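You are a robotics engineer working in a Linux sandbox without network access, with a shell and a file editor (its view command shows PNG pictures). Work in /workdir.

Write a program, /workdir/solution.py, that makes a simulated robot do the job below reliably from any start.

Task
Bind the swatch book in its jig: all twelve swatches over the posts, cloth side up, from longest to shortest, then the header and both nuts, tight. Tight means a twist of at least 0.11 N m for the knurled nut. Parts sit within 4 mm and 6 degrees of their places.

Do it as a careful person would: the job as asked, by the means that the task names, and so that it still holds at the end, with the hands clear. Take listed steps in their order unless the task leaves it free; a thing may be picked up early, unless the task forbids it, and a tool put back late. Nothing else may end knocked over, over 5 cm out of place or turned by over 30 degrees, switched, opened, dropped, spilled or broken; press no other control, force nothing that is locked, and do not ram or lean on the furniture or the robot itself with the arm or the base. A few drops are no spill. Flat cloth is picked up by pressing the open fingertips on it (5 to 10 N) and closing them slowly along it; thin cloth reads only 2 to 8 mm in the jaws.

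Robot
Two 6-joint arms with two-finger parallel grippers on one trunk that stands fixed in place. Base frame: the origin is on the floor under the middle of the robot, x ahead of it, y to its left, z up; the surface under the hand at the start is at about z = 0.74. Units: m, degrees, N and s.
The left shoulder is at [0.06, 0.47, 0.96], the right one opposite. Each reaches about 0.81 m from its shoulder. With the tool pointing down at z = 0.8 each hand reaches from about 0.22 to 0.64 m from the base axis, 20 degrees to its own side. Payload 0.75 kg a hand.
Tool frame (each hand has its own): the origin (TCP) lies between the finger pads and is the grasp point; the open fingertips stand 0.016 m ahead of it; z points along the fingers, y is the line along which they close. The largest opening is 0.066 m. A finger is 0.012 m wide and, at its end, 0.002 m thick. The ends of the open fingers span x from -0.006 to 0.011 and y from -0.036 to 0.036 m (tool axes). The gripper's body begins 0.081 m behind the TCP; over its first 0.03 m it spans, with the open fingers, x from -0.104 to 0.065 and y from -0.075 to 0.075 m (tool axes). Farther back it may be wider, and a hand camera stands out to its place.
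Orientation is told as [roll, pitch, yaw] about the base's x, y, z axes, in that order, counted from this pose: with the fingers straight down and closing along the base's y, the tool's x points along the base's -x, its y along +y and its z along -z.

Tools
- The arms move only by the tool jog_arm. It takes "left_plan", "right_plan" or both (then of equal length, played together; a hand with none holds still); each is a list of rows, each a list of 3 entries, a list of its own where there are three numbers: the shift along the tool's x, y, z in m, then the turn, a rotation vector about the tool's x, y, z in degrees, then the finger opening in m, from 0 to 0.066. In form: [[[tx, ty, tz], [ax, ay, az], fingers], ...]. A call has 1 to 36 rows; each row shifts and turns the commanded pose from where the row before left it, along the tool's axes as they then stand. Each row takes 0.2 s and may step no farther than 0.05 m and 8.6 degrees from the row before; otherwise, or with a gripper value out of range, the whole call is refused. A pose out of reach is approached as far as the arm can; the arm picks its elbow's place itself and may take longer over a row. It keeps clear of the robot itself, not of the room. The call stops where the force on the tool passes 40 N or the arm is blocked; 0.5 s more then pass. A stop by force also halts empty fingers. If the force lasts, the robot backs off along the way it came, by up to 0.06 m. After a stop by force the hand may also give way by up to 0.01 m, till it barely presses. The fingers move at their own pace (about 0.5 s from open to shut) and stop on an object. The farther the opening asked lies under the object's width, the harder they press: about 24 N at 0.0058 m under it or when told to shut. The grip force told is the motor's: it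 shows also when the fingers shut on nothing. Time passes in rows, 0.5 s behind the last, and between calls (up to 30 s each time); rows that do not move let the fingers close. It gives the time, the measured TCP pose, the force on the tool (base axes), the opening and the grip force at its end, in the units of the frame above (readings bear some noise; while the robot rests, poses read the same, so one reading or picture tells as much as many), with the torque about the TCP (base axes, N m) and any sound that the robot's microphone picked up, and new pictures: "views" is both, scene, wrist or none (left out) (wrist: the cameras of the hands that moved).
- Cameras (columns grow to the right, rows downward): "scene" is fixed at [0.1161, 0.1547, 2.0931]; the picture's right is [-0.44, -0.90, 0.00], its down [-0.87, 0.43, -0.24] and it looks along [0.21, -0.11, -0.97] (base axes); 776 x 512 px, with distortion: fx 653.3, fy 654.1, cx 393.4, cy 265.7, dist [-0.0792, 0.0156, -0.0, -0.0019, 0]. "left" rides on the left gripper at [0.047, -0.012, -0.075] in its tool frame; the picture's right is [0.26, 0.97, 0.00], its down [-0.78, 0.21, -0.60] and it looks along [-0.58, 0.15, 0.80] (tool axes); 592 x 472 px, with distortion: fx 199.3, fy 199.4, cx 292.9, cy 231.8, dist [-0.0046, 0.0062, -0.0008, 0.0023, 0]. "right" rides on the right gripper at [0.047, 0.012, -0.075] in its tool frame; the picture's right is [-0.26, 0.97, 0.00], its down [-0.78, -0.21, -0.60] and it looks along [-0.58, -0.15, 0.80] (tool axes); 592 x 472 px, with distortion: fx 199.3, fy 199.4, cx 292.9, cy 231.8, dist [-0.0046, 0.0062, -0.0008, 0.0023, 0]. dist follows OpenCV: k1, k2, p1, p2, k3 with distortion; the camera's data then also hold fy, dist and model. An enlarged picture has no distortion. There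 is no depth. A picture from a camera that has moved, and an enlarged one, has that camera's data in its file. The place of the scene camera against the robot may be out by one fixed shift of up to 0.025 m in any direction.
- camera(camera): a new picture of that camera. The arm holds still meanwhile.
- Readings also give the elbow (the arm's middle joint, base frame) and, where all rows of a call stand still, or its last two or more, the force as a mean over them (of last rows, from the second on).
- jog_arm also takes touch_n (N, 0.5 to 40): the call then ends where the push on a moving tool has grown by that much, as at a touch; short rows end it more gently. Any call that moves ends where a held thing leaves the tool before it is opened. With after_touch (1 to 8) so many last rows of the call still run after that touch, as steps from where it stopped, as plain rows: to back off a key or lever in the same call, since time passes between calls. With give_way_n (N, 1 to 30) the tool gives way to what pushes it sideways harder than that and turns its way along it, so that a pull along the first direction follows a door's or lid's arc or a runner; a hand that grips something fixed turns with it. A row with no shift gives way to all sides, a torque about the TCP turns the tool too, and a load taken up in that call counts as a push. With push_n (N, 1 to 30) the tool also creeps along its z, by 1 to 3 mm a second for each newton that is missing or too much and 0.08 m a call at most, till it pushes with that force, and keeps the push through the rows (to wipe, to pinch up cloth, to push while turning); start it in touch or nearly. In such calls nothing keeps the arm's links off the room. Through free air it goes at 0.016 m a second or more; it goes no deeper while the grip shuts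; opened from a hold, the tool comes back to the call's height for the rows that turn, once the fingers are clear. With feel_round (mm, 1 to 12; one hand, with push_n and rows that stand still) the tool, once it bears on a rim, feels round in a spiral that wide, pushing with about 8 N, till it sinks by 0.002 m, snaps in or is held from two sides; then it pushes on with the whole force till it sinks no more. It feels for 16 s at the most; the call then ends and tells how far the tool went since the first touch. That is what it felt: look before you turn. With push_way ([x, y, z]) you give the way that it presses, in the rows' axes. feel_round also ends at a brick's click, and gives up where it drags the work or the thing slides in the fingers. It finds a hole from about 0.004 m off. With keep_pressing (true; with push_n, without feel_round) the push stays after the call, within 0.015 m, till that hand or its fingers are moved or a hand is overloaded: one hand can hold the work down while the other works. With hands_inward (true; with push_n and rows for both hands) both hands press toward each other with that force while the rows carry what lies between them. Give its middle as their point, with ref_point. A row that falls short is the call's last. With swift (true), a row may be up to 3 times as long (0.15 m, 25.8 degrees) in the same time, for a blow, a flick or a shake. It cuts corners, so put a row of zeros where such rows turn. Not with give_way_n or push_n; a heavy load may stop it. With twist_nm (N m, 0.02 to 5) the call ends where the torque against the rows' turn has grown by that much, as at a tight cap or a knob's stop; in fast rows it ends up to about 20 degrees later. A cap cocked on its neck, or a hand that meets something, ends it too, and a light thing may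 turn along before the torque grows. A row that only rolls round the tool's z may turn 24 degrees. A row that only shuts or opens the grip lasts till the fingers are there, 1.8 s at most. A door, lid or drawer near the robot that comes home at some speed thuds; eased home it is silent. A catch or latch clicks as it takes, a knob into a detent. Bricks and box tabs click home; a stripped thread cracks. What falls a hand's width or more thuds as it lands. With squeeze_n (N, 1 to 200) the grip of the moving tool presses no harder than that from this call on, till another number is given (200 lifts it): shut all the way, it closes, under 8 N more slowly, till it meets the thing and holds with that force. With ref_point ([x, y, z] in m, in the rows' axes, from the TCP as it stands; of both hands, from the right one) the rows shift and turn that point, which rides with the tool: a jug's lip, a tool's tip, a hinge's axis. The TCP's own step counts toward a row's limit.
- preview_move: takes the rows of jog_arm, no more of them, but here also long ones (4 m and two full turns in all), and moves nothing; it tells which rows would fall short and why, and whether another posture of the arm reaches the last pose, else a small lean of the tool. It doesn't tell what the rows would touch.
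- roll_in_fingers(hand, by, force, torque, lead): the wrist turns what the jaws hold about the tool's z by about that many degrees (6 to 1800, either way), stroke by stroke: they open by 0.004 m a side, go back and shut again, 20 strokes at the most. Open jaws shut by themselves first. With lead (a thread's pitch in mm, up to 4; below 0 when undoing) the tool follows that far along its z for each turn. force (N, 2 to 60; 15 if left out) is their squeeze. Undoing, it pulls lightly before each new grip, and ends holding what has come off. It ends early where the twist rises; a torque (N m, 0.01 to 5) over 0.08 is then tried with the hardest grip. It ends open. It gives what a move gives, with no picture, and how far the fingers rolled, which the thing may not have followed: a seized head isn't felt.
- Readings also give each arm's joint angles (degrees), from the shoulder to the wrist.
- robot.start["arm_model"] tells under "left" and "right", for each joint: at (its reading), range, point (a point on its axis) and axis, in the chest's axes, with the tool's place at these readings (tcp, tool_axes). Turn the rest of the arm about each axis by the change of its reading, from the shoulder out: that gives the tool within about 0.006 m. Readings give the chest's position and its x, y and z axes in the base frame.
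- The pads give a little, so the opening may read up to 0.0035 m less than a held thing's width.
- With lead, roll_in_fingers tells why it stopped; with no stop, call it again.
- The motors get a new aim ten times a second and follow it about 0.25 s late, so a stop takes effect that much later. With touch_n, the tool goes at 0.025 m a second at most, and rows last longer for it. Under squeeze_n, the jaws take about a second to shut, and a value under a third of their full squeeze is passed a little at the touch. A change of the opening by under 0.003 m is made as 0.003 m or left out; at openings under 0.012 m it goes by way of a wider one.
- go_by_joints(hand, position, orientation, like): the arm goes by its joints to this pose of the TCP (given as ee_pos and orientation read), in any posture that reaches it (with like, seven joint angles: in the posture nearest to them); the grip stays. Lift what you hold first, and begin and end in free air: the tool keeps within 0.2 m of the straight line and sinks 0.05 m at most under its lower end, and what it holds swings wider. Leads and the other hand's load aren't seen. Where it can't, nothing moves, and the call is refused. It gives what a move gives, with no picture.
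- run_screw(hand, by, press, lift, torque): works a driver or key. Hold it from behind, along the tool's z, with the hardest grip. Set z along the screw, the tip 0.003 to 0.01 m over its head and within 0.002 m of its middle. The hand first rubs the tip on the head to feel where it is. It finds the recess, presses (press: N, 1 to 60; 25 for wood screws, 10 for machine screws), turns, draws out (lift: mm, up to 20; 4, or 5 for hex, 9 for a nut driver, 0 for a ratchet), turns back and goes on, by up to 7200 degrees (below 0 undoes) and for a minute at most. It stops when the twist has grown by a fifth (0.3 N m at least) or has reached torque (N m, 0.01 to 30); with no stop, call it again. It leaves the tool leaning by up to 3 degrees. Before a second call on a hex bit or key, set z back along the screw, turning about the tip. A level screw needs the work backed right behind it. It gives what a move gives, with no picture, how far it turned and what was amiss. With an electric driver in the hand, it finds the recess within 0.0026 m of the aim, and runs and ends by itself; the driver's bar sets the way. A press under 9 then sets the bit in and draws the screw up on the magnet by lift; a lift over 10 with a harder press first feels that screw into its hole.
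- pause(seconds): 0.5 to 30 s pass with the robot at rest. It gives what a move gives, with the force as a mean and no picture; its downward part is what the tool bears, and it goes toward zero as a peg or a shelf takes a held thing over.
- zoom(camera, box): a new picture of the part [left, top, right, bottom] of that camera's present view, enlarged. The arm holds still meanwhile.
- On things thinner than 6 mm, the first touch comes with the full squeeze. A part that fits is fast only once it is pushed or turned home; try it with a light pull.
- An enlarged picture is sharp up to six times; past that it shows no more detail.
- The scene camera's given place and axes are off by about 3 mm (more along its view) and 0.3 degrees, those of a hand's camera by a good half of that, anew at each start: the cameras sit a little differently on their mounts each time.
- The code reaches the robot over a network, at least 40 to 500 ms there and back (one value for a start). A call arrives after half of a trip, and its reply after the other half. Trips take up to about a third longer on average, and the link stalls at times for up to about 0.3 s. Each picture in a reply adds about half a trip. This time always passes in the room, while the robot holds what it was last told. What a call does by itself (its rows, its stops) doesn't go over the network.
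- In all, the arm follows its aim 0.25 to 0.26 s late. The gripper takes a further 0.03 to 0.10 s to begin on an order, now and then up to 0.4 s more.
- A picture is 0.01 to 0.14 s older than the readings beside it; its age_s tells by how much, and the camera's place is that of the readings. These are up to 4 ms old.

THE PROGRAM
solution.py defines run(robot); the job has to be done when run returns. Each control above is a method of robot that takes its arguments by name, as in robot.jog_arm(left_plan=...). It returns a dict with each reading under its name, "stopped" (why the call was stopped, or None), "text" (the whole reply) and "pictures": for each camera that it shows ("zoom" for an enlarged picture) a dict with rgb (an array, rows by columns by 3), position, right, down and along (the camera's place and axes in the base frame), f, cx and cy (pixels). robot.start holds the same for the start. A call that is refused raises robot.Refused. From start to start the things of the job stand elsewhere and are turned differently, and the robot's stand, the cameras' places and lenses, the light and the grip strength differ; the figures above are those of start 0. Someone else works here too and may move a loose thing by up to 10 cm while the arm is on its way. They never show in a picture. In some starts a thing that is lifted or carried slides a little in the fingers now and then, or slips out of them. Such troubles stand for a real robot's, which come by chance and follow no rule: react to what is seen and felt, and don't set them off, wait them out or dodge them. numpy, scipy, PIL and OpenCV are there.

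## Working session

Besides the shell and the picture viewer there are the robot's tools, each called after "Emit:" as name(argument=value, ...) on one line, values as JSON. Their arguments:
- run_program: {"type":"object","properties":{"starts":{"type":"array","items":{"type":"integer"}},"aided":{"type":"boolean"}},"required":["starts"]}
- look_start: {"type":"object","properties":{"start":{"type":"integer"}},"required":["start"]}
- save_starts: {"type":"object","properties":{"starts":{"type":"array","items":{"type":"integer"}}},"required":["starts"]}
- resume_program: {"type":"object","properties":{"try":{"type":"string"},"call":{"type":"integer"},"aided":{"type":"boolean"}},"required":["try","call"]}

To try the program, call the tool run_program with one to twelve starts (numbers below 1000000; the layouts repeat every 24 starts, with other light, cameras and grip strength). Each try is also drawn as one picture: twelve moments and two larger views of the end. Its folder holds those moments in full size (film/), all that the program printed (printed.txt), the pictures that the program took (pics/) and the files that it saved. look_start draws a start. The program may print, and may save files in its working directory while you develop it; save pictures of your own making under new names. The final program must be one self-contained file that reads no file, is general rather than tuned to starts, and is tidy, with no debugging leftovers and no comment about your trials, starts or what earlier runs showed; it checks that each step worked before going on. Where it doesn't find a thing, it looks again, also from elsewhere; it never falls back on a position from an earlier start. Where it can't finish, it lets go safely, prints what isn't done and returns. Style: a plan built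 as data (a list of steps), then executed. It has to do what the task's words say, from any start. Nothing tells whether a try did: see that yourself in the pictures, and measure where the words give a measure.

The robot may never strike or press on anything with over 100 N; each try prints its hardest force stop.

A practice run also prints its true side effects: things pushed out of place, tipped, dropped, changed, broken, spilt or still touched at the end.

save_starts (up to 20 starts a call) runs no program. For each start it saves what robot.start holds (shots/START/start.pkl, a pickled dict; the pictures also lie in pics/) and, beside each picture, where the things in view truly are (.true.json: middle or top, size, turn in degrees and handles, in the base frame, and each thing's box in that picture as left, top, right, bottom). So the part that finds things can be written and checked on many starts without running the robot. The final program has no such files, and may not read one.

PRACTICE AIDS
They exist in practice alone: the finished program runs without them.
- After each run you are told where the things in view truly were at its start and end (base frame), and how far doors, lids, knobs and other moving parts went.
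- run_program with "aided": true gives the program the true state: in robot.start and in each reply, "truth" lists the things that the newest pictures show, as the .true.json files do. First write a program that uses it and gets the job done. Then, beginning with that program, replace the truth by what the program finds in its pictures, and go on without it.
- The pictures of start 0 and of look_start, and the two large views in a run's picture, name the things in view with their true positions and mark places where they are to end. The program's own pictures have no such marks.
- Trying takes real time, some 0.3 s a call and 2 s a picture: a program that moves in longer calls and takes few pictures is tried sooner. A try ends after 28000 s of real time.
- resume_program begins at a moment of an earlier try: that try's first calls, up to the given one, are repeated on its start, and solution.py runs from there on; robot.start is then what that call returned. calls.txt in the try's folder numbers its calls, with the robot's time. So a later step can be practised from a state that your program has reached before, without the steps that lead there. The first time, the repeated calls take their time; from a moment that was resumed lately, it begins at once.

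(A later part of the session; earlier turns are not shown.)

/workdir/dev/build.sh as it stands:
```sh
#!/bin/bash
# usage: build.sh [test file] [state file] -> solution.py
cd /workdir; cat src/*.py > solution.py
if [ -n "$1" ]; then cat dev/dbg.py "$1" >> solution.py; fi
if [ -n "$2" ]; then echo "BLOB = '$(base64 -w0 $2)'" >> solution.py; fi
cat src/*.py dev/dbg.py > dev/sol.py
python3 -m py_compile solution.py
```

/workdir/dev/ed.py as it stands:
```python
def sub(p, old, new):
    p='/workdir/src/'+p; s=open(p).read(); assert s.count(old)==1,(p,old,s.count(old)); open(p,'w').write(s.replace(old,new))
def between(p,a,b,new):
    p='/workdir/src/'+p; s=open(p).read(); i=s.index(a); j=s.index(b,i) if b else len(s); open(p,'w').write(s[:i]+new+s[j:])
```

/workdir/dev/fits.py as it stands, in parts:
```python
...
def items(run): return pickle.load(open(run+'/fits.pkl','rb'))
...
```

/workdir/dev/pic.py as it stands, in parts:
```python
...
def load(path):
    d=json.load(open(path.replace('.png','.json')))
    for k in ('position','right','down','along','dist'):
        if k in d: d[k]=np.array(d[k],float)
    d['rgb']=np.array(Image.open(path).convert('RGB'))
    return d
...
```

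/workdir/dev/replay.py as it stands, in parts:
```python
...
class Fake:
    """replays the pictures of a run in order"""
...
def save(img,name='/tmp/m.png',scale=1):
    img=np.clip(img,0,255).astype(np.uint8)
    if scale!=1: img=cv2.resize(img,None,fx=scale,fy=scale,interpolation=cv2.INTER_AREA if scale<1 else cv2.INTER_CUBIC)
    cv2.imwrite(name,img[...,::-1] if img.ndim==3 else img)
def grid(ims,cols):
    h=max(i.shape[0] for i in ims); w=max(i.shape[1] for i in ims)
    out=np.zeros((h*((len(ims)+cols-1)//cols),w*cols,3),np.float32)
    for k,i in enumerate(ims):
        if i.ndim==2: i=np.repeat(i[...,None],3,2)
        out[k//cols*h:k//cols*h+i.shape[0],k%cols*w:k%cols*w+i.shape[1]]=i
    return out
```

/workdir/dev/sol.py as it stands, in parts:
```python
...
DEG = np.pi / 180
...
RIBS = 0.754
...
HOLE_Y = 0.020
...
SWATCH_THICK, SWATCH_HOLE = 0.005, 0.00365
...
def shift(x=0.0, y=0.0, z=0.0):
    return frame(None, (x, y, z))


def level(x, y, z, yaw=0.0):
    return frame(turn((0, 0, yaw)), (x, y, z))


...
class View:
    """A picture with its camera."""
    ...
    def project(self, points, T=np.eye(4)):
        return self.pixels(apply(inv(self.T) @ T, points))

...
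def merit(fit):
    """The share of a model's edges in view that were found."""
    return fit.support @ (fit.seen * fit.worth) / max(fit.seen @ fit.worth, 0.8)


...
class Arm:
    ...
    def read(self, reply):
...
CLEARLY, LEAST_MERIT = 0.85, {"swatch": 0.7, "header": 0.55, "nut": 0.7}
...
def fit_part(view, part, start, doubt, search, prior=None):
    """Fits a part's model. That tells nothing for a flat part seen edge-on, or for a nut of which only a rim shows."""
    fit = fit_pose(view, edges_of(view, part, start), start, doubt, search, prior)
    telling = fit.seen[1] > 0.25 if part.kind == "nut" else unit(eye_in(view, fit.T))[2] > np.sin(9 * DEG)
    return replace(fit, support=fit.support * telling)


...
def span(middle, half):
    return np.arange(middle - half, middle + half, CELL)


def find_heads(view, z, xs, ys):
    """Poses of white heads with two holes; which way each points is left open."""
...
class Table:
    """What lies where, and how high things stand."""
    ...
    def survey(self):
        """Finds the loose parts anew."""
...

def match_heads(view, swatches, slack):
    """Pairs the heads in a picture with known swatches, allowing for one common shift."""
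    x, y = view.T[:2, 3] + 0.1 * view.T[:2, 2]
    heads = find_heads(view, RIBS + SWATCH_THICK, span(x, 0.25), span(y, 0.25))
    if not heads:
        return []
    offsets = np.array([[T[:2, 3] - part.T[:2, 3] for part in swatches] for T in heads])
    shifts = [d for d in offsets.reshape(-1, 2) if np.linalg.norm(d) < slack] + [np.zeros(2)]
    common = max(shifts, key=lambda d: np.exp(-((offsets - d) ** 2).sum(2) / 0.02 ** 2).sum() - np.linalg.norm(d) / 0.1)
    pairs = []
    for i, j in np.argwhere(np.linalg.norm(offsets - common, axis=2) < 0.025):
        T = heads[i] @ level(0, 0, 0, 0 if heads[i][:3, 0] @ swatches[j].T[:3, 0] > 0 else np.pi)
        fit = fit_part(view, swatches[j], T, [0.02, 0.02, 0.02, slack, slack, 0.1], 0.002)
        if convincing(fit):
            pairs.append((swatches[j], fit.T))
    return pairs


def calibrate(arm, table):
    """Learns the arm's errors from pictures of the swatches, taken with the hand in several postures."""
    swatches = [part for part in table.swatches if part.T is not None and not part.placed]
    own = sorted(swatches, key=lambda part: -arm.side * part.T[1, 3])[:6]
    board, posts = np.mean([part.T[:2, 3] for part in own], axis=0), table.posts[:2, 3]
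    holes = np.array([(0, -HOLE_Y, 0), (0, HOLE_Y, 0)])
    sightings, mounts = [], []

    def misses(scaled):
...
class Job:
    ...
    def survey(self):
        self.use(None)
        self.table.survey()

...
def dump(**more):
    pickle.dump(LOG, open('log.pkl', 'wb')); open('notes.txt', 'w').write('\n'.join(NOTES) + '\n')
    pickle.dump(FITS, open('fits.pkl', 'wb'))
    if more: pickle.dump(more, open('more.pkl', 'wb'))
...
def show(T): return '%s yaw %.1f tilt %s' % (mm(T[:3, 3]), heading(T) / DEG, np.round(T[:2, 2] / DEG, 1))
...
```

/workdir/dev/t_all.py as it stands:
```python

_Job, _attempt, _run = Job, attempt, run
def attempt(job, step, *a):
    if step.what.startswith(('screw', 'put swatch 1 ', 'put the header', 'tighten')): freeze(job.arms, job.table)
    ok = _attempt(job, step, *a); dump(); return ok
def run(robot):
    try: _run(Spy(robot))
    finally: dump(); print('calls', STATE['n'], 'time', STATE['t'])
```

View /workdir/runs/050_start327/film.png

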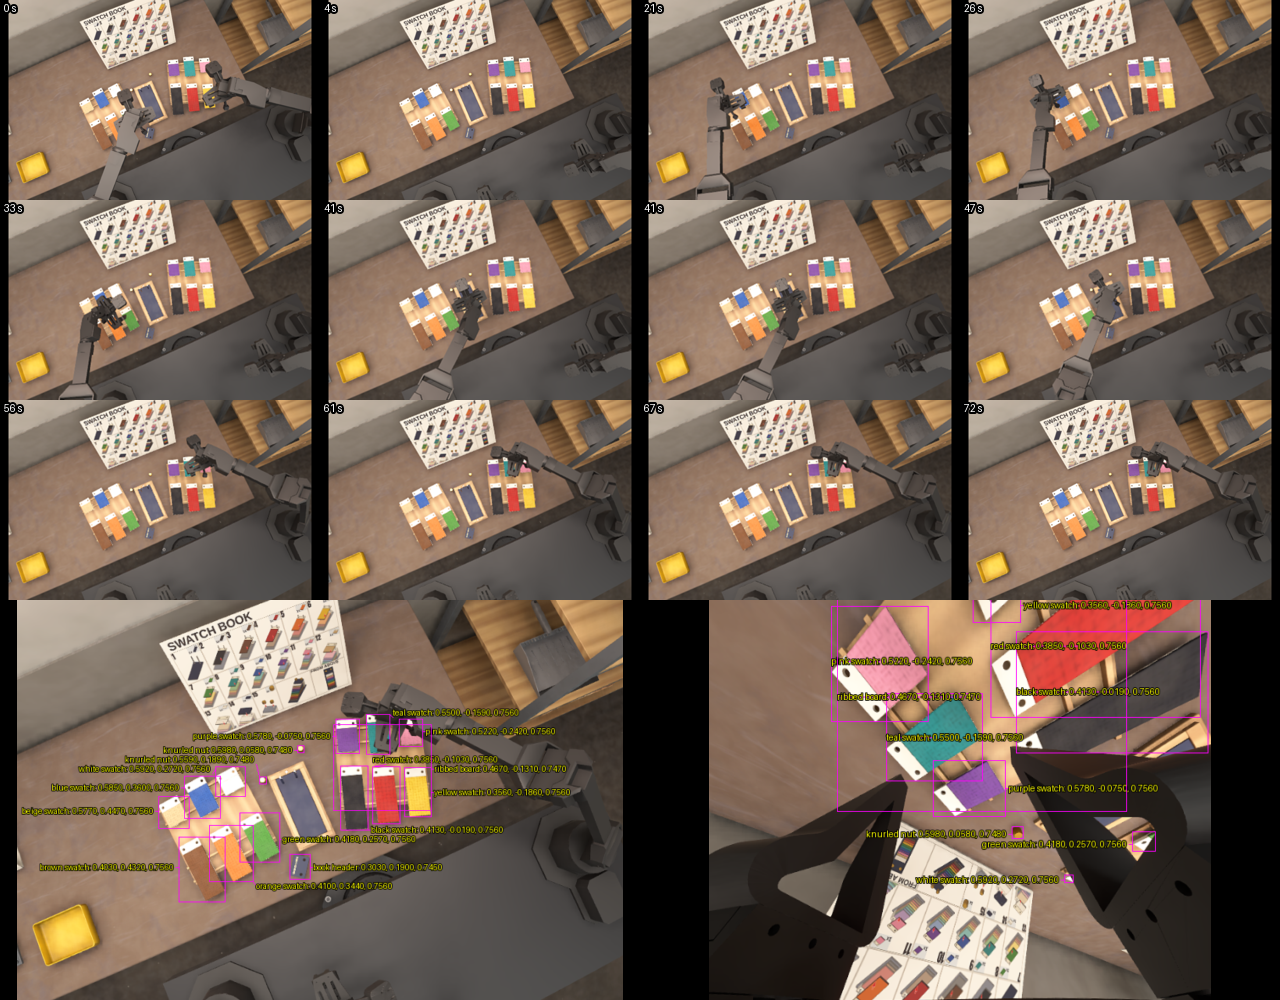

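```bash
cd /workdir && ls runs/050_start327/pics runs/051_start327/pics | head -80 | tr '\n' ' '; cat dev/pic.py | head -40; cat dev/replay.py | head -50; sed -n '/^def find_heads/,/^def cloth_length/p' src/d_parts.py
```

```text
runs/050_start327/pics: 000_left.json 000_left.png 000_right.json 000_right.png 000_scene.json 000_scene.png 003_scene.json 003_scene.png 004_zoom.json 004_zoom.png 005_zoom.json 005_zoom.png 006_zoom.json 006_zoom.png 007_zoom.json 007_zoom.png 008_zoom.json 008_zoom.png 009_zoom.json 009_zoom.png 012_left.json 012_left.png 014_left.json 014_left.png 017_left.json 017_left.png 019_left.json 019_left.png 022_left.json 022_left.png 024_left.json 024_left.png 027_left.json 027_left.png 029_left.json 029_left.png 032_left.json 032_left.png 036_right.json 036_right.png 038_right.json 038_right.png  runs/051_start327/pics: 000_left.json 000_left.png 000_right.json 000_right.png 000_scene.json 000_scene.png 003_scene.json 003_scene.png 004_zoom.json 004_zoom.png 005_zoom.json 005_zoom.png 006_zoom.json 006_zoom.png 007_zoom.json 007_zoom.png 008_zoom.json 008_zoom.png 009_zoom.json 009_zoom.png 012_left.json 012_left.png 014_left.json 014_left.png 017_left.json 017_left.png 019_left.json 019_left.png 022_left.json 022_left.png 024_left.json 024_left.png 027_left.json 027_left.png 029_left.json import json, numpy as np, cv2
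from PIL import Image
def load(path):
    d=json.load(open(path.replace('.png','.json')))
    for k in ('position','right','down','along','dist'):
        if k in d: d[k]=np.array(d[k],float)
    d['rgb']=np.array(Image.open(path).convert('RGB'))
    return d
def proj(p,X):
    X=np.asarray(X,float); C=(X-p['position'])@np.array([p['right'],p['down'],p['along']]).T
    x=C[...,0]/C[...,2]; y=C[...,1]/C[...,2]
    if 'dist' in p:
        k1,k2,p1,p2,k3=p['dist']; r=x*x+y*y; g=1+k1*r+k2*r*r+k3*r**3
        x,y=x*g+2*p1*x*y+p2*(r+2*x*x), y*g+p1*(r+2*y*y)+2*p2*x*y
    return np.stack([x*p['f']+p['cx'], y*p.get('fy',p['f'])+p['cy']],-1)
def ortho(p,c,yaw,half,res):
    u=np.arange(-half[0],half[0],res)+res/2; v=np.arange(-half[1],half[1],res)+res/2
    U,V=np.meshgrid(u,v); a=np.radians(yaw)
    ex=np.array([np.cos(a),np.sin(a),0]); ey=np.array([np.sin(a),-np.cos(a),0])
    X=np.array(c)+U[...,None]*ex+V[...,None]*ey
    m=proj(p,X).astype(np.float32)
    return cv2.remap(p['rgb'],m[...,0],m[...,1],cv2.INTER_CUBIC)
import sys, glob, json, pickle
sys.path.insert(0,'/workdir/dev')
from pic import load
from sol import *
np.set_printoptions(precision=2, suppress=True, linewidth=200)
class Fake:
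    """replays the pictures of a run in order"""
    def __init__(s, run, first=1):
        s.fs=[f for f in sorted(glob.glob(run+'/pics/*.png')) if int(f.split('/')[-1].split('_')[0])>=first]; s.fs.sort(key=lambda f:int(f.split('/')[-1].split('_')[0]))
    def camera(s,camera): return {'pictures':{camera:load(s.fs.pop(0))}}
    def zoom(s,camera,box): return {'pictures':{'zoom':load(s.fs.pop(0))}}
def truth(s):
    return json.load(open(f'/workdir/shots/{s%24}/pics/000_scene.true.json'))['things']
def true_pose(t):
    T=level(*t['centre'][:2],t['foot_top_z'][1],np.radians(t['yaw']+90))
    return T if 'nut' in t['name'] else T@shift(t['size'][1]/2-.012)
SURVEYS=sorted(glob.glob('/workdir/runs/01[01]_start*'))
def num(run): return int(run.split('start')[1].split('/')[0])
def save(img,name='/tmp/m.png',scale=1):
    img=np.clip(img,0,255).astype(np.uint8)
    if scale!=1: img=cv2.resize(img,None,fx=scale,fy=scale,interpolation=cv2.INTER_AREA if scale<1 else cv2.INTER_CUBIC)
    cv2.imwrite(name,img[...,::-1] if img.ndim==3 else img)
def grid(ims,cols):
    h=max(i.shape[0] for i in ims); w=max(i.shape[1] for i in ims)
    out=np.zeros((h*((len(ims)+cols-1)//cols),w*cols,3),np.float32)
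    for k,i in enumerate(ims):
        if i.ndim==2: i=np.repeat(i[...,None],3,2)
        out[k//cols*h:k//cols*h+i.shape[0],k%cols*w:k%cols*w+i.shape[1]]=i
    return out
def find_heads(view, z, xs, ys):
    """Poses of white heads with two holes; which way each points is left open."""
    values, seen, points = view.patch(shift(z=z), xs, ys)
    white = cv2.GaussianBlur(whiteness(values), (0, 0), 0.8)
    ring = np.min([np.roll(white, (round(6.2 * np.cos(a)), round(6.2 * np.sin(a))), (0, 1)) for a in np.arange(8) * np.pi / 4], axis=0)
    holes = peaks(cv2.GaussianBlur((ring - white) / (ring + 20) * seen * (ring > 70), (0, 0), 0.8), 0.08, 3)
    places, levels = points[tuple(holes.T)], ring[tuple(holes.T)]
    heads = []
    for i, j in np.argwhere(np.triu(abs(np.linalg.norm(places[:, None] - places, axis=2) - 2 * HOLE_Y) < 0.006)):
        across = places[i] - places[j]
        T = level(*(places[i] + places[j]) / 2, np.arctan2(-across[0], across[1]))
        between, shown, _ = view.patch(T, np.linspace(-0.008, 0.008, 9), np.linspace(-0.012, 0.012, 13))
        if shown.mean() > 0.6 and np.percentile(whiteness(between[shown]), 3) > 0.8 * min(levels[i], levels[j]):
            red, _, blue = np.median(between[shown], axis=0)
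            if blue < 1.2 * red:
                heads.append(T)
    return heads


def cloth_length(view, T):
```

```bash
cd /workdir && ls runs/051_start329/pics | grep png | tr '\n' ' '; cat > /tmp/c1.py <<'EOF'
import sys; sys.path.insert(0,'/workdir/dev')
from replay import *
fs=['runs/050_start327/pics/036_right.png','runs/050_start327/pics/038_right.png','runs/051_start329/pics/012_left.png','runs/051_start329/pics/014_left.png']
ims=[]
for f in fs:
    v=View(load(f)); x,y=v.T[:2,3]+0.1*v.T[:2,2]
    hs=find_heads(v,RIBS+SWATCH_THICK,span(x,.25),span(y,.25))
    print(f,len(hs)); im=v.img.copy()
    for T in hs:
        print('  ',show(T))
        for p in v.project([(0,-HOLE_Y,0),(0,HOLE_Y,0)],T): cv2.circle(im,tuple(int(a) for a in p),6,(255,0,255),1)
    ims.append(im)
save(grid(ims,2))
EOF
python3 /tmp/c1.py
```

```text
000_left.png 000_right.png 000_scene.png 003_scene.png 004_zoom.png 005_zoom.png 006_zoom.png 007_zoom.png 008_zoom.png 009_zoom.png 013_left.png 015_left.png 018_left.png 020_left.png 023_left.png 026_left.png 028_left.png 031_left.png 033_left.png 037_right.png 040_right.png 043_right.png 045_right.png 048_right.png 051_right.png 053_right.png 056_right.png 058_right.png 061_scene.png 062_zoom.png 063_zoom.png 064_zoom.png 065_zoom.png 066_zoom.png 067_zoom.png runs/050_start327/pics/036_right.png 30
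   [ 407.6 -192.4  759. ] yaw -20.7 tilt [0. 0.]
   [488.6 -33.4 759. ] yaw 160.3 tilt [0. 0.]
   [ 558.1 -209.4  759. ] yaw 164.7 tilt [0. 0.]
   [ 447.6 -113.9  759. ] yaw 159.8 tilt [0. 0.]
   [ 592.1 -168.4  759. ] yaw 157.9 tilt [0. 0.]
   [ 564.1 -196.4  759. ] yaw -65.1 tilt [0. 0.]
   [455.6 -73.9 759. ] yaw 177.3 tilt [0. 0.]
   [ 589.1 -133.4  759. ] yaw -147.5 tilt [ 0. -0.]
   [ 597.6 -130.4  759. ] yaw -174.1 tilt [ 0. -0.]
   [ 561.6 -107.4  759. ] yaw -88.6 tilt [0. 0.]
   [ 562.6 -104.4  759. ] yaw -97.1 tilt [ 0. -0.]
   [564.6 -99.9 759. ] yaw -111.3 tilt [ 0. -0.]
   [ 532.6 -181.4  759. ] yaw 70.1 tilt [0. 0.]
   [ 529.1 -190.4  759. ] yaw 43.1 tilt [0. 0.]
   [ 531.1 -184.9  759. ] yaw -98.7 tilt [ 0. -0.]
   [ 528.6 -191.4  759. ] yaw -81.0 tilt [0. 0.]
   [ 534.1 -193.4  759. ] yaw -71.6 tilt [0. 0.]
   [ 559.6 -112.4  759. ] yaw 76.7 tilt [0. 0.]
   [ 557.6 -116.9  759. ] yaw 62.1 tilt [0. 0.]
   [ 527.6 -193.9  759. ] yaw -126.9 tilt [ 0. -0.]
   [ 525.1 -200.4  759. ] yaw -106.6 tilt [ 0. -0.]
   [ 560.6 -109.4  759. ] yaw -112.6 tilt [ 0. -0.]
   [ 562.6 -104.9  759. ] yaw -126.9 tilt [ 0. -0.]
   [ 558.6 -113.9  759. ] yaw 53.1 tilt [0. 0.]
   [ 560.6 -109.4  759. ] yaw 40.3 tilt [0. 0.]
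   [ 565.1 -110.4  759. ] yaw -148.5 tilt [ 0. -0.]
   [ 481.6 -235.4  759. ] yaw -173.8 tilt [ 0. -0.]
   [ 501.1 -260.9  759. ] yaw 68.2 tilt [0. 0.]
   [ 493.1 -205.9  759. ] yaw -50.8 tilt [0. 0.]
   [ 498.6 -207.9  759. ] yaw -64.7 tilt [0. 0.]
runs/050_start327/pics/038_right.png 13
   [ 546.5 -242.7  759. ] yaw -21.3 tilt [0. 0.]
   [ 592.5 -167.2  759. ] yaw 159.3 tilt [0. 0.]
   [616.  -80.2 759. ] yaw 159.0 tilt [0. 0.]
   [ 447.5 -113.7  759. ] yaw 159.8 tilt [0. 0.]
   [464.5 -79.2 759. ] yaw 147.2 tilt [0. 0.]
   [ 589.  -133.7  759. ] yaw -145.0 tilt [ 0. -0.]
   [ 529.5 -192.2  759. ] yaw -81.0 tilt [0. 0.]
   [ 534.  -193.7  759. ] yaw -74.1 tilt [0. 0.]
   [ 558.5 -116.2  759. ] yaw -119.2 tilt [ 0. -0.]
   [ 560.  -112.7  759. ] yaw -108.0 tilt [ 0. -0.]
   [ 528.  -196.7  759. ] yaw -92.8 tilt [ 0. -0.]
   [ 525.5 -202.2  759. ] yaw -109.9 tilt [ 0. -0.]
   [ 502.5 -260.2  759. ] yaw -109.9 tilt [ 0. -0.]Traceback (most recent call last):
  File "/tmp/c1.py", line 6, in <module>
    v=View(load(f)); x,y=v.T[:2,3]+0.1*v.T[:2,2]
           ~~~~^^^
  File "/workdir/dev/pic.py", line 4, in load
    d=json.load(open(path.replace('.png','.json')))
                ~~~~^^^^^^^^^^^^^^^^^^^^^^^^^^^^^^
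FileNotFoundError: [Errno 2] No such file or directory: 'runs/051_start329/pics/012_left.json'
```

View /tmp/m.png

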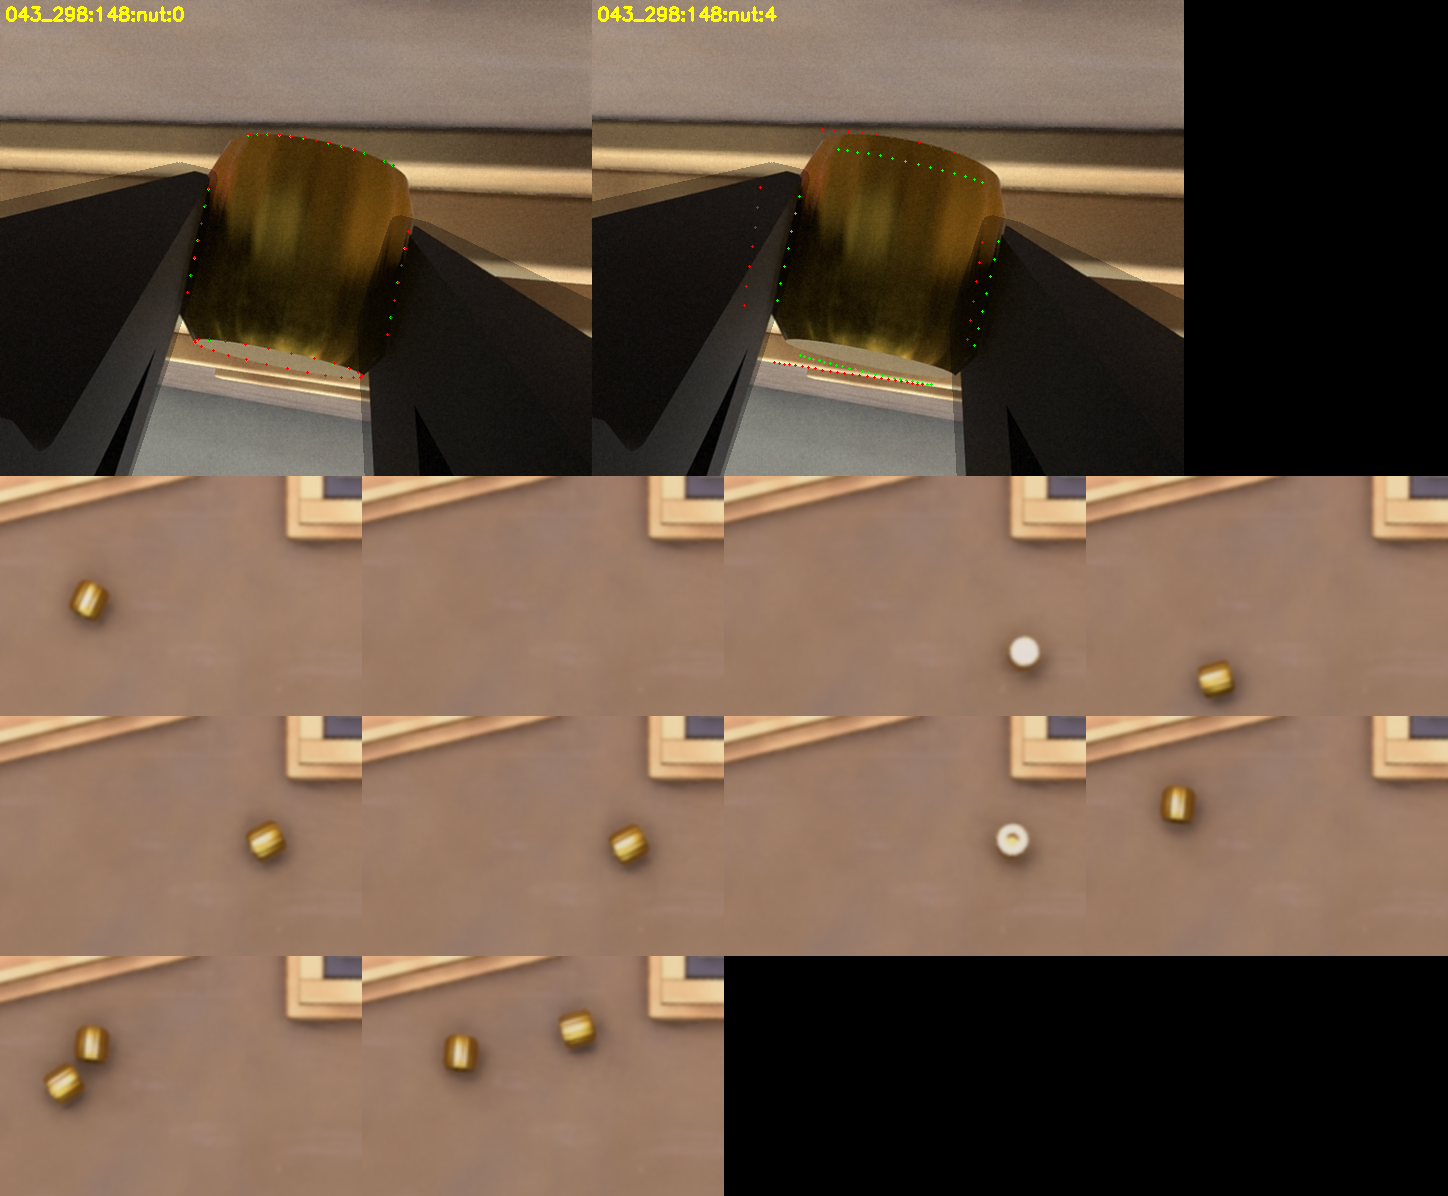

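```bash
cd /workdir && sed -i 's/012_left/013_left/; s/014_left/015_left/; s/print(.  .,show(T))/pass/' /tmp/c1.py && python3 /tmp/c1.py; ls runs | tail -70 | tr '\n' ' '; sed -n '/^def find_swatches/,/^def navy/p' src/d_parts.py
```

```text
runs/050_start327/pics/036_right.png 30
runs/050_start327/pics/038_right.png 13
runs/051_start329/pics/013_left.png 22
runs/051_start329/pics/015_left.png 19
040_start150 040_start151 040_start153 040_start154 040_start159 040_start161 040_start167 040_start177 040_start191 040_start215 041_start216 041_start217 041_start218 041_start219 041_start225 041_start226 041_start233 041_start237 041_start238 041_start239 041_start249 041_start250 042_start261 042_start274 042_start298 043_start298 044_start298 045_start298 046_start300 046_start301 046_start302 046_start303 046_start304 046_start305 046_start306 046_start307 046_start308 046_start309 046_start310 046_start311 047_start312 047_start313 047_start314 047_start315 047_start316 047_start317 047_start318 047_start319 047_start320 047_start321 047_start322 047_start323 048_start300 048_start303 048_start318 049_start318 050_start324 050_start325 050_start326 050_start327 050_start328 050_start329 050_start330 050_start331 050_start332 050_start333 050_start334 050_start342 051_start327 051_start329 def find_swatches(view, z, xs, ys, doubt):
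    """Pose and length of each swatch that lies cloth side up, the clearest first."""
    fits, found = [], []
    for head in find_heads(view, z, xs, ys):
        ways = [fit_part(view, Part("swatch", "", max(cloth_length(view, T), SWATCH_LENGTHS[-1]), SWATCH_THICK), T, doubt, 0.002)
                for T in (head, head @ level(0, 0, 0, np.pi))]
        fits.append(max(ways, key=lambda fit: fit.support[2] + 0.3 * fit.support[3]))
    for fit in sorted(fits, key=lambda fit: -fit.support.sum()):
        length = cloth_length(view, fit.T)
        new = all(np.linalg.norm(gap(fit.T, T)[:2]) > 0.02 for T, _ in found)
        if new and convincing(fit, 0.7) and fit.support[2] > 0.4 and length > 0.05:
            found.append((fit.T, length))
    return found


def rectangles(score, points, length, width, yaws, white=None):
    """For each yaw, how well a rectangle can stand out from a band around it, and the pose of its middle; the best first.

    With a map of whiteness, the front end of the rectangle is the head of a swatch.
    """
    reach = int(np.hypot(length, width) / 2 / CELL) + 8
    x, y = np.mgrid[-reach:reach + 1, -reach:reach + 1] * CELL

    def mean(values, *regions):
        kernel = sum(sign * region / region.sum() for sign, region in zip((1, -1), regions))
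        return cv2.filter2D(np.float32(values), -1, np.float32(kernel), borderType=cv2.BORDER_CONSTANT)
    found = []
    for yaw in yaws:
        ahead = x * np.cos(yaw) + y * np.sin(yaw)
        out = np.maximum(abs(ahead) - length / 2, abs(y * np.cos(yaw) - x * np.sin(yaw)) - width / 2)
        head = (out < 0) & (ahead > length / 2 - 2 * HEAD) & (white is not None)
        match = mean(score, (out < 0) & ~head, (out > 0) & (out < 0.006))
        if head.any():
            match = (2 * match + mean(white, head)) / 3
        at = np.unravel_index(np.argmax(match), match.shape)
        found.append((match[at], level(*points[at], yaw)))
    return sorted(found, key=lambda pair: -pair[0])


def navy(ratio):
```

View /tmp/m.png

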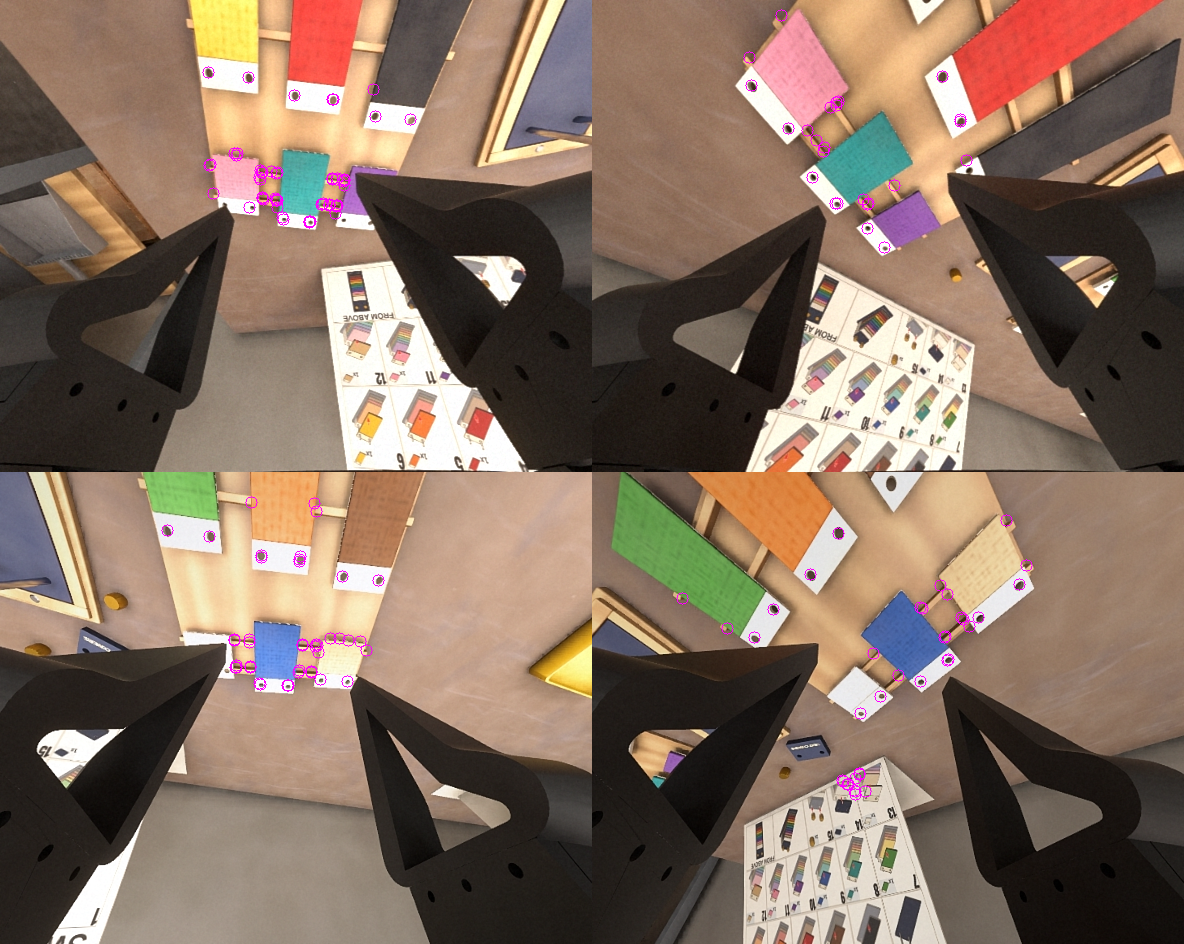

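```bash
cd /workdir && cp dev/sol.py /tmp/sol_old.py && PYTHONPATH=dev python3 - <<'EOF'
from ed import *
s=open('src/f_calibrate.py').read()
a=s.index('def match_heads'); b=s.index('def calibrate')
s=s[:a]+'''def match_heads(view, swatches, slack):
    """Pairs known swatches with heads in a picture that lie the same way, allowing for one common shift."""
    x, y = view.T[:2, 3] + 0.1 * view.T[:2, 2]
    heads = find_heads(view, RIBS + SWATCH_THICK, span(x, 0.25), span(y, 0.25))
    heads += [T @ level(0, 0, 0, np.pi) for T in heads]
    alike = {part: [T for T in heads if T[:3, 0] @ part.T[:3, 0] > np.cos(15 * DEG)] for part in swatches}
    offsets = {part: np.array(poses)[:, :2, 3] - part.T[:2, 3] for part, poses in alike.items() if poses}

    def votes(common):
        return sum(np.exp(-((d - common) ** 2).sum(1).min() / 0.02 ** 2) for d in offsets.values()) - np.linalg.norm(common) / 0.1
    common = max([d for ds in offsets.values() for d in ds if np.linalg.norm(d) < slack] + [np.zeros(2)], key=votes)
    pairs = []
    for part in offsets:
        fits = [fit_part(view, part, T, [0.02, 0.02, 0.02, slack, slack, 0.1], 0.002)
                for T, d in zip(alike[part], offsets[part]) if np.linalg.norm(d - common) < 0.025]
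        best = max(filter(convincing, fits), key=merit, default=None)
        if best is not None and merit(best) > LEAST_MERIT["swatch"]:
            pairs.append((part, best.T))
    return pairs


'''+s[b:]
open('src/f_calibrate.py','w').write(s)
EOF
dev/build.sh dev/t_all.py; cat > /tmp/c2.py <<'EOF'
import sys; sys.path.insert(0,'/workdir/dev'); sys.path.insert(0,'/tmp')
import os; os.environ['OMP_NUM_THREADS']='1'; os.environ['OPENBLAS_NUM_THREADS']='1'
from replay import *
import sol, sol_old
cv2.setNumThreads(1)
out=[]
for run in sys.argv[2:]:
    r=Fake(run); t=Table(r); t.survey()
    fs=[f for f in r.fs if 'left' in f or 'right' in f][:18]
    sw=[p for p in t.swatches if p.T is not None]
    row=[]
    for f in fs:
        v=View(load(f))
        res=[]
        for m in (sol_old,sol):
            pairs=m.match_heads(v,sw,0.06)
            res.append([(p.name,T[:3,3]-p.T[:3,3],merit(fit_part(v,p,T,[0.02]*3+[0.06,0.06,0.1],0.001))) for p,T in pairs])
        row.append((f,res))
    print(run[5:], ' '.join('%d/%d'%(len(a),len(b)) for f,(a,b) in row), '| max off old %.0f new %.0f'%tuple(1000*max([np.linalg.norm(d) for f,res in row for n,d,m in res[k]] or [0]) for k in (0,1)), flush=True)
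    out+=row
pickle.dump(out,open(sys.argv[1],'wb'))
EOF
(timeout 280 python3 /tmp/c2.py /tmp/c2a.pkl runs/050_start327 runs/050_start329 runs/050_start32[4568] runs/046_start30[0-3] > /tmp/c2a.txt 2>&1 &) ; timeout 280 python3 /tmp/c2.py /tmp/c2b.pkl runs/051_start327 runs/051_start329 runs/050_start33* runs/047_start31[2-4] > /tmp/c2b.txt 2>&1; sleep 8; cat /tmp/c2a.txt /tmp/c2b.txt
```

```text
050_start327 5/5 5/5 3/3 5/5 2/2 3/3 5/5 2/2 3/3 2/4 1/4 | max off old 68 new 20
050_start329 0/5 0/5 3/3 5/5 2/2 3/3 4/4 3/3 3/3 5/5 1/4 0/2 5/5 4/4 0/2 4/4 0/1 2/2 | max off old 52 new 24
050_start324 5/5 5/5 3/3 4/4 2/2 2/2 2/2 2/2 2/2 0/4 4/4 3/3 5/5 2/2 3/3 4/4 3/2 3/3 | max off old 16 new 16
050_start325 5/5 5/5 2/2 4/4 1/1 3/3 5/5 4/4 5/5 5/5 5/5 3/3 4/4 2/2 3/3 5/5 3/3 3/3 | max off old 27 new 27
050_start326 5/5 5/5 2/2 4/4 1/1 2/2 6/6 3/3 5/5 4/4 5/5 3/3 4/4 2/2 3/3 5/5 5/5 3/3 | max off old 22 new 22
050_start328 0/5 0/5 2/2 4/4 1/1 2/2 4/4 2/2 4/4 4/4 5/5 3/3 4/4 2/2 2/2 4/4 4/4 5/5 | max off old 23 new 23
046_start300 5/5 5/5 3/3 4/4 2/2 2/2 2/2 2/2 2/2 0/4 4/4 3/3 4/4 2/2 3/3 4/4 3/2 3/3 | max off old 20 new 16
046_start301 5/5 5/5 2/2 4/4 1/1 3/3 5/5 4/4 4/4 5/5 5/5 3/3 4/4 2/2 3/3 4/4 3/2 3/3 | max off old 14 new 14
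046_start302 5/5 5/5 2/2 4/4 1/1 2/2 6/6 4/4 5/5 5/5 5/5 3/3 4/4 2/2 3/3 5/5 5/5 3/3 | max off old 12 new 12
046_start303 5/5 5/5 3/3 5/5 2/2 3/3 5/5 2/2 3/3 5/5 4/4 3/3 5/5 2/2 2/2 3/3 2/2 4/4 | max off old 27 new 27
051_start327 5/5 5/5 3/3 5/5 2/2 3/3 5/5 2/2 4/4 1/4 4/4 3/3 5/5 2/2 2/2 3/3 2/2 5/5 | max off old 72 new 19
051_start329 0/5 5/5 3/3 5/5 2/2 3/3 4/4 3/3 3/3 5/5 0/4 0/2 4/4 1/1 2/2 5/5 3/3 4/4 | max off old 25 new 25
050_start330 5/5 5/5 2/2 4/4 1/1 3/3 5/5 3/3 4/4 5/5 5/5 2/2 4/3 2/2 2/2 6/6 4/3 4/4 | max off old 24 new 24
050_start331 5/5 5/5 2/2 4/4 1/1 2/2 5/5 3/3 3/2 5/5 5/5 3/3 5/5 2/2 2/2 4/4 2/2 4/4 | max off old 36 new 36
050_start332 5/5 5/5 2/2 4/4 1/1 3/3 4/4 3/3 3/3 5/5 5/5 2/2 4/4 2/2 1/1 3/3 3/2 4/4 | max off old 26 new 26
050_start333 5/5 5/5 3/3 5/5 2/2 2/2 1/1 2/2 1/1 5/5 5/5 3/3 5/5 2/2 4/4 5/5 2/1 5/5 | max off old 33 new 33
050_start334 5/5 5/5 2/2 4/4 0/1 3/3 5/5 2/2 4/4 5/5 5/5 3/3 4/4 2/2 3/3 5/5 3/3 5/5 | max off old 17 new 17
047_start312 5/5 5/5 3/3 5/5 2/2 3/3 3/3 2/2 3/3 5/5 5/5 3/3 4/4 2/2 1/1 3/3 3/2 4/4 | max off old 24 new 24
047_start313 5/5 5/5 2/2 4/4 0/1 2/2 5/5 3/3 4/4 4/4 5/5 3/3 4/4 2/2 1/1 4/4 3/3 5/5 | max off old 28 new 28
047_start314 5/5 0/5 3/3 5/5 2/2 4/4 2/2 1/1 3/3 4/4 5/5 3/3 5/5 2/2 1/1 3/3 3/2 4/4 | max off old 43 new 43
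```

```bash
cd /workdir && cat > /tmp/c3.py <<'EOF'
import pickle, numpy as np
np.set_printoptions(precision=0, suppress=True)
R=pickle.load(open('/tmp/c2a.pkl','rb'))+pickle.load(open('/tmp/c2b.pkl','rb'))
for f,(a,b) in R:
    if any(np.linalg.norm(d)>0.03 for n,d,m in b) or len(a)>len(b):
        print(f[5:], '\n   old',[(n[7:],d*1000,round(m,2)) for n,d,m in a],'\n   new',[(n[7:],d*1000,round(m,2)) for n,d,m in b])
print(np.percentile([m for f,(a,b) in R for n,d,m in b],[0,1,5,50])*100)
EOF
python3 /tmp/c3.py | sed 's/np.float64//g; s/array//g' | cut -c1-220; grep -h " errors " runs/04[0-2]*/notes.txt runs/048*/notes.txt runs/051*/notes.txt | python3 -c "
import sys,re,numpy as np
D=np.r_[0.7,1,1,3,3,3,20,20,10,.4,.4,.4,1,1,2,.2,.2,.2,1.5,1.5,1.5,1.5,1.5]
X=np.array([[float(x) for x in re.findall(r'-?\d+\.?\d*',l.split('errors')[1])] for l in sys.stdin])/D
print(len(X), abs(X).max(0).round(1), np.sort(np.linalg.norm(X,axis=1))[-5:])"; grep -h "^[0-9]* t[0-9]* cal" runs/04[0-2]*/notes.txt | grep -o "rms.*" | sort | tail -3
```

```text
050_start324/pics/054_right.png 
   old [('9', ([-7., -5., -4.]), (0.96)), ('6', ([-4., -3.,  9.]), (1.0)), ('12', ([-1.,  1., -1.]), (0.51))] 
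   new [('6', ([-4., -3.,  9.]), (1.0)), ('9', ([-7., -5., -4.]), (0.96))]
046_start300/pics/054_right.png 
   old [('9', ([-2., -3., -6.]), (0.96)), ('6', ([ 1., -0.,  8.]), (1.0)), ('12', ([10., 15., -9.]), (0.51))] 
   new [('6', ([ 1., -0.,  8.]), (1.0)), ('9', ([-2., -3., -6.]), (0.96))]
046_start301/pics/056_right.png 
   old [('9', ([-1.,  2.,  1.]), (0.99)), ('6', ([-9., -0., -5.]), (1.0)), ('12', ([-4.,  9., -9.]), (0.69))] 
   new [('6', ([-9., -0., -5.]), (1.0)), ('9', ([-1.,  2.,  1.]), (0.99))]
050_start330/pics/044_right.png 
   old [('3', ([-12.,  -3.,  -3.]), (1.0)), ('1', ([-11.,  -2.,  -2.]), (0.97)), ('5', ([-13.,  -2.,  -2.]), (0.71)), ('10', ([-13.,  -4.,  -3.]), (1.0))] 
   new [('1', ([-11.,  -2.,  -2.]), (0.97)), ('3', ([-12.,  -3.,  -3.]), (1.0)), ('10', ([-13.,  -4.,  -3.]), (1.0))]
050_start330/pics/054_right.png 
   old [('9', ([-11.,  -4.,  -4.]), (1.0)), ('6', ([-9., -3., -1.]), (1.0)), ('12', ([-14.,  -9.,   3.]), (0.66)), ('8', ([-7.,  1., -8.]), (0.73))] 
   new [('6', ([-9., -3., -1.]), (1.0)), ('8', ([-7.,  1., -8.]), (0.73)), ('9', ([-11.,  -4.,  -4.]), (1.0))]
050_start331/pics/032_left.png 
   old [('6', ([ 10., -16.,  -6.]), (1.0)), ('4', ([ 13., -18.,  -9.]), (1.0)), ('12', ([  8., -23.,  -0.]), (0.67))] 
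   new [('4', ([ 13., -18.,  -9.]), (1.0)), ('6', ([ 10., -16.,  -6.]), (1.0))]
050_start331/pics/049_right.png 
   old [('1', ([23., 14.,  7.]), (0.83)), ('3', ([28., 13.,  5.]), (1.0))] 
   new [('1', ([23., 14.,  7.]), (0.83)), ('3', ([28., 13.,  5.]), (1.0))]
050_start331/pics/051_right.png 
   old [('1', ([22.,  7.,  6.]), (0.98)), ('3', ([27.,  7.,  8.]), (1.0)), ('9', ([21., 16., 16.]), (1.0)), ('7', ([28., 16., 16.]), (1.0))] 
   new [('1', ([22.,  7.,  6.]), (0.98)), ('3', ([27.,  7.,  8.]), (1.0)), ('7', ([28., 16., 16.]), (1.0)), ('9', ([21., 16., 16.]), (1.0))]
050_start331/pics/056_right.png 
   old [('1', ([21.,  8.,  5.]), (0.96)), ('3', ([26.,  6.,  4.]), (1.0)), ('9', ([20., 15., 14.]), (0.97)), ('7', ([32., 11.,  9.]), (0.73))] 
   new [('1', ([21.,  8.,  5.]), (0.96)), ('3', ([26.,  6.,  4.]), (1.0)), ('7', ([32., 11.,  9.]), (0.73)), ('9', ([20., 15., 14.]), (0.97))]
050_start332/pics/056_right.png 
   old [('9', ([10., -4.,  6.]), (0.96)), ('6', ([ 14.,  -5., -19.]), (1.0)), ('8', ([ 11., -11.,  -8.]), (0.6))] 
   new [('6', ([ 14.,  -5., -19.]), (1.0)), ('9', ([10., -4.,  6.]), (0.96))]
050_start333/pics/054_right.png 
   old [('9', ([-14.,  -1.,  -4.]), (0.99)), ('12', ([-7.,  9., -4.]), (0.65))] 
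   new [('9', ([-14.,  -1.,  -4.]), (0.99))]
050_start333/pics/056_right.png 
   old [('1', ([-17.,   1.,  -5.]), (1.0)), ('3', ([-17.,   1.,  -6.]), (0.91)), ('5', ([-17.,   0.,  -8.]), (1.0)), ('9', ([-22.,   3.,  -6.]), (1.0)), ('7', ([-31.,  12.,   0.]), (0.83))] 
   new [('1', ([-17.,   1.,  -5.]), (1.0)), ('3', ([-17.,   1.,  -6.]), (0.91)), ('5', ([-17.,   0.,  -8.]), (1.0)), ('7', ([-31.,  12.,   0.]), (0.83)), ('9', ([-22.,   3.,  -6.]), (1.0))]
047_start312/pics/054_right.png 
   old [('9', ([16.,  4.,  8.]), (0.99)), ('6', ([  7.,  -0., -14.]), (1.0)), ('12', ([ 11.,  10., -13.]), (0.65))] 
   new [('6', ([  7.,  -0., -14.]), (1.0)), ('9', ([16.,  4.,  8.]), (0.99))]
047_start314/pics/053_right.png 
   old [('1', ([  4., -12.,   0.]), (1.0)), ('12', ([ 22., -30.,  -5.]), (0.98)), ('9', ([  3., -23.,  -1.]), (1.0))] 
   new [('1', ([  4., -12.,   0.]), (1.0)), ('9', ([  3., -23.,  -1.]), (1.0)), ('12', ([ 22., -30.,  -5.]), (0.98))]
047_start314/pics/056_right.png 
   old [('9', ([ -2., -19.,  -3.]), (0.98)), ('6', ([ 17., -12., -14.]), (0.9)), ('12', ([ 26.,  -8., -34.]), (0.65))] 
   new [('6', ([ 17., -12., -14.]), (0.9)), ('9', ([ -2., -19.,  -3.]), (0.98))]
047_start314/pics/058_right.png 
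   old [('1', ([  4., -17.,   2.]), (1.0)), ('3', ([ -3., -16.,   7.]), (1.0)), ('12', ([ 26., -30., -18.]), (1.0)), ('9', ([  3., -28.,  -0.]), (0.93))] 
   new [('1', ([  4., -17.,   2.]), (1.0)), ('3', ([ -3., -16.,   7.]), (1.0)), ('9', ([  3., -28.,  -0.]), (0.93)), ('12', ([ 26., -30., -18.]), (1.0))]
[ 71.  75.  89. 100.]
64 [2.1 0.6 0.9 1.6 1.1 1.7 0.7 0.7 0.4 1.6 1.  0.9 1.8 1.3 0.6 1.  0.6 0.1
 0.6 0.6 0.5 0.7 0.9] [3.30274646 3.44259253 3.4443405  3.53169979 3.64848341]
rms 0.33
rms 0.33
rms 0.34
```

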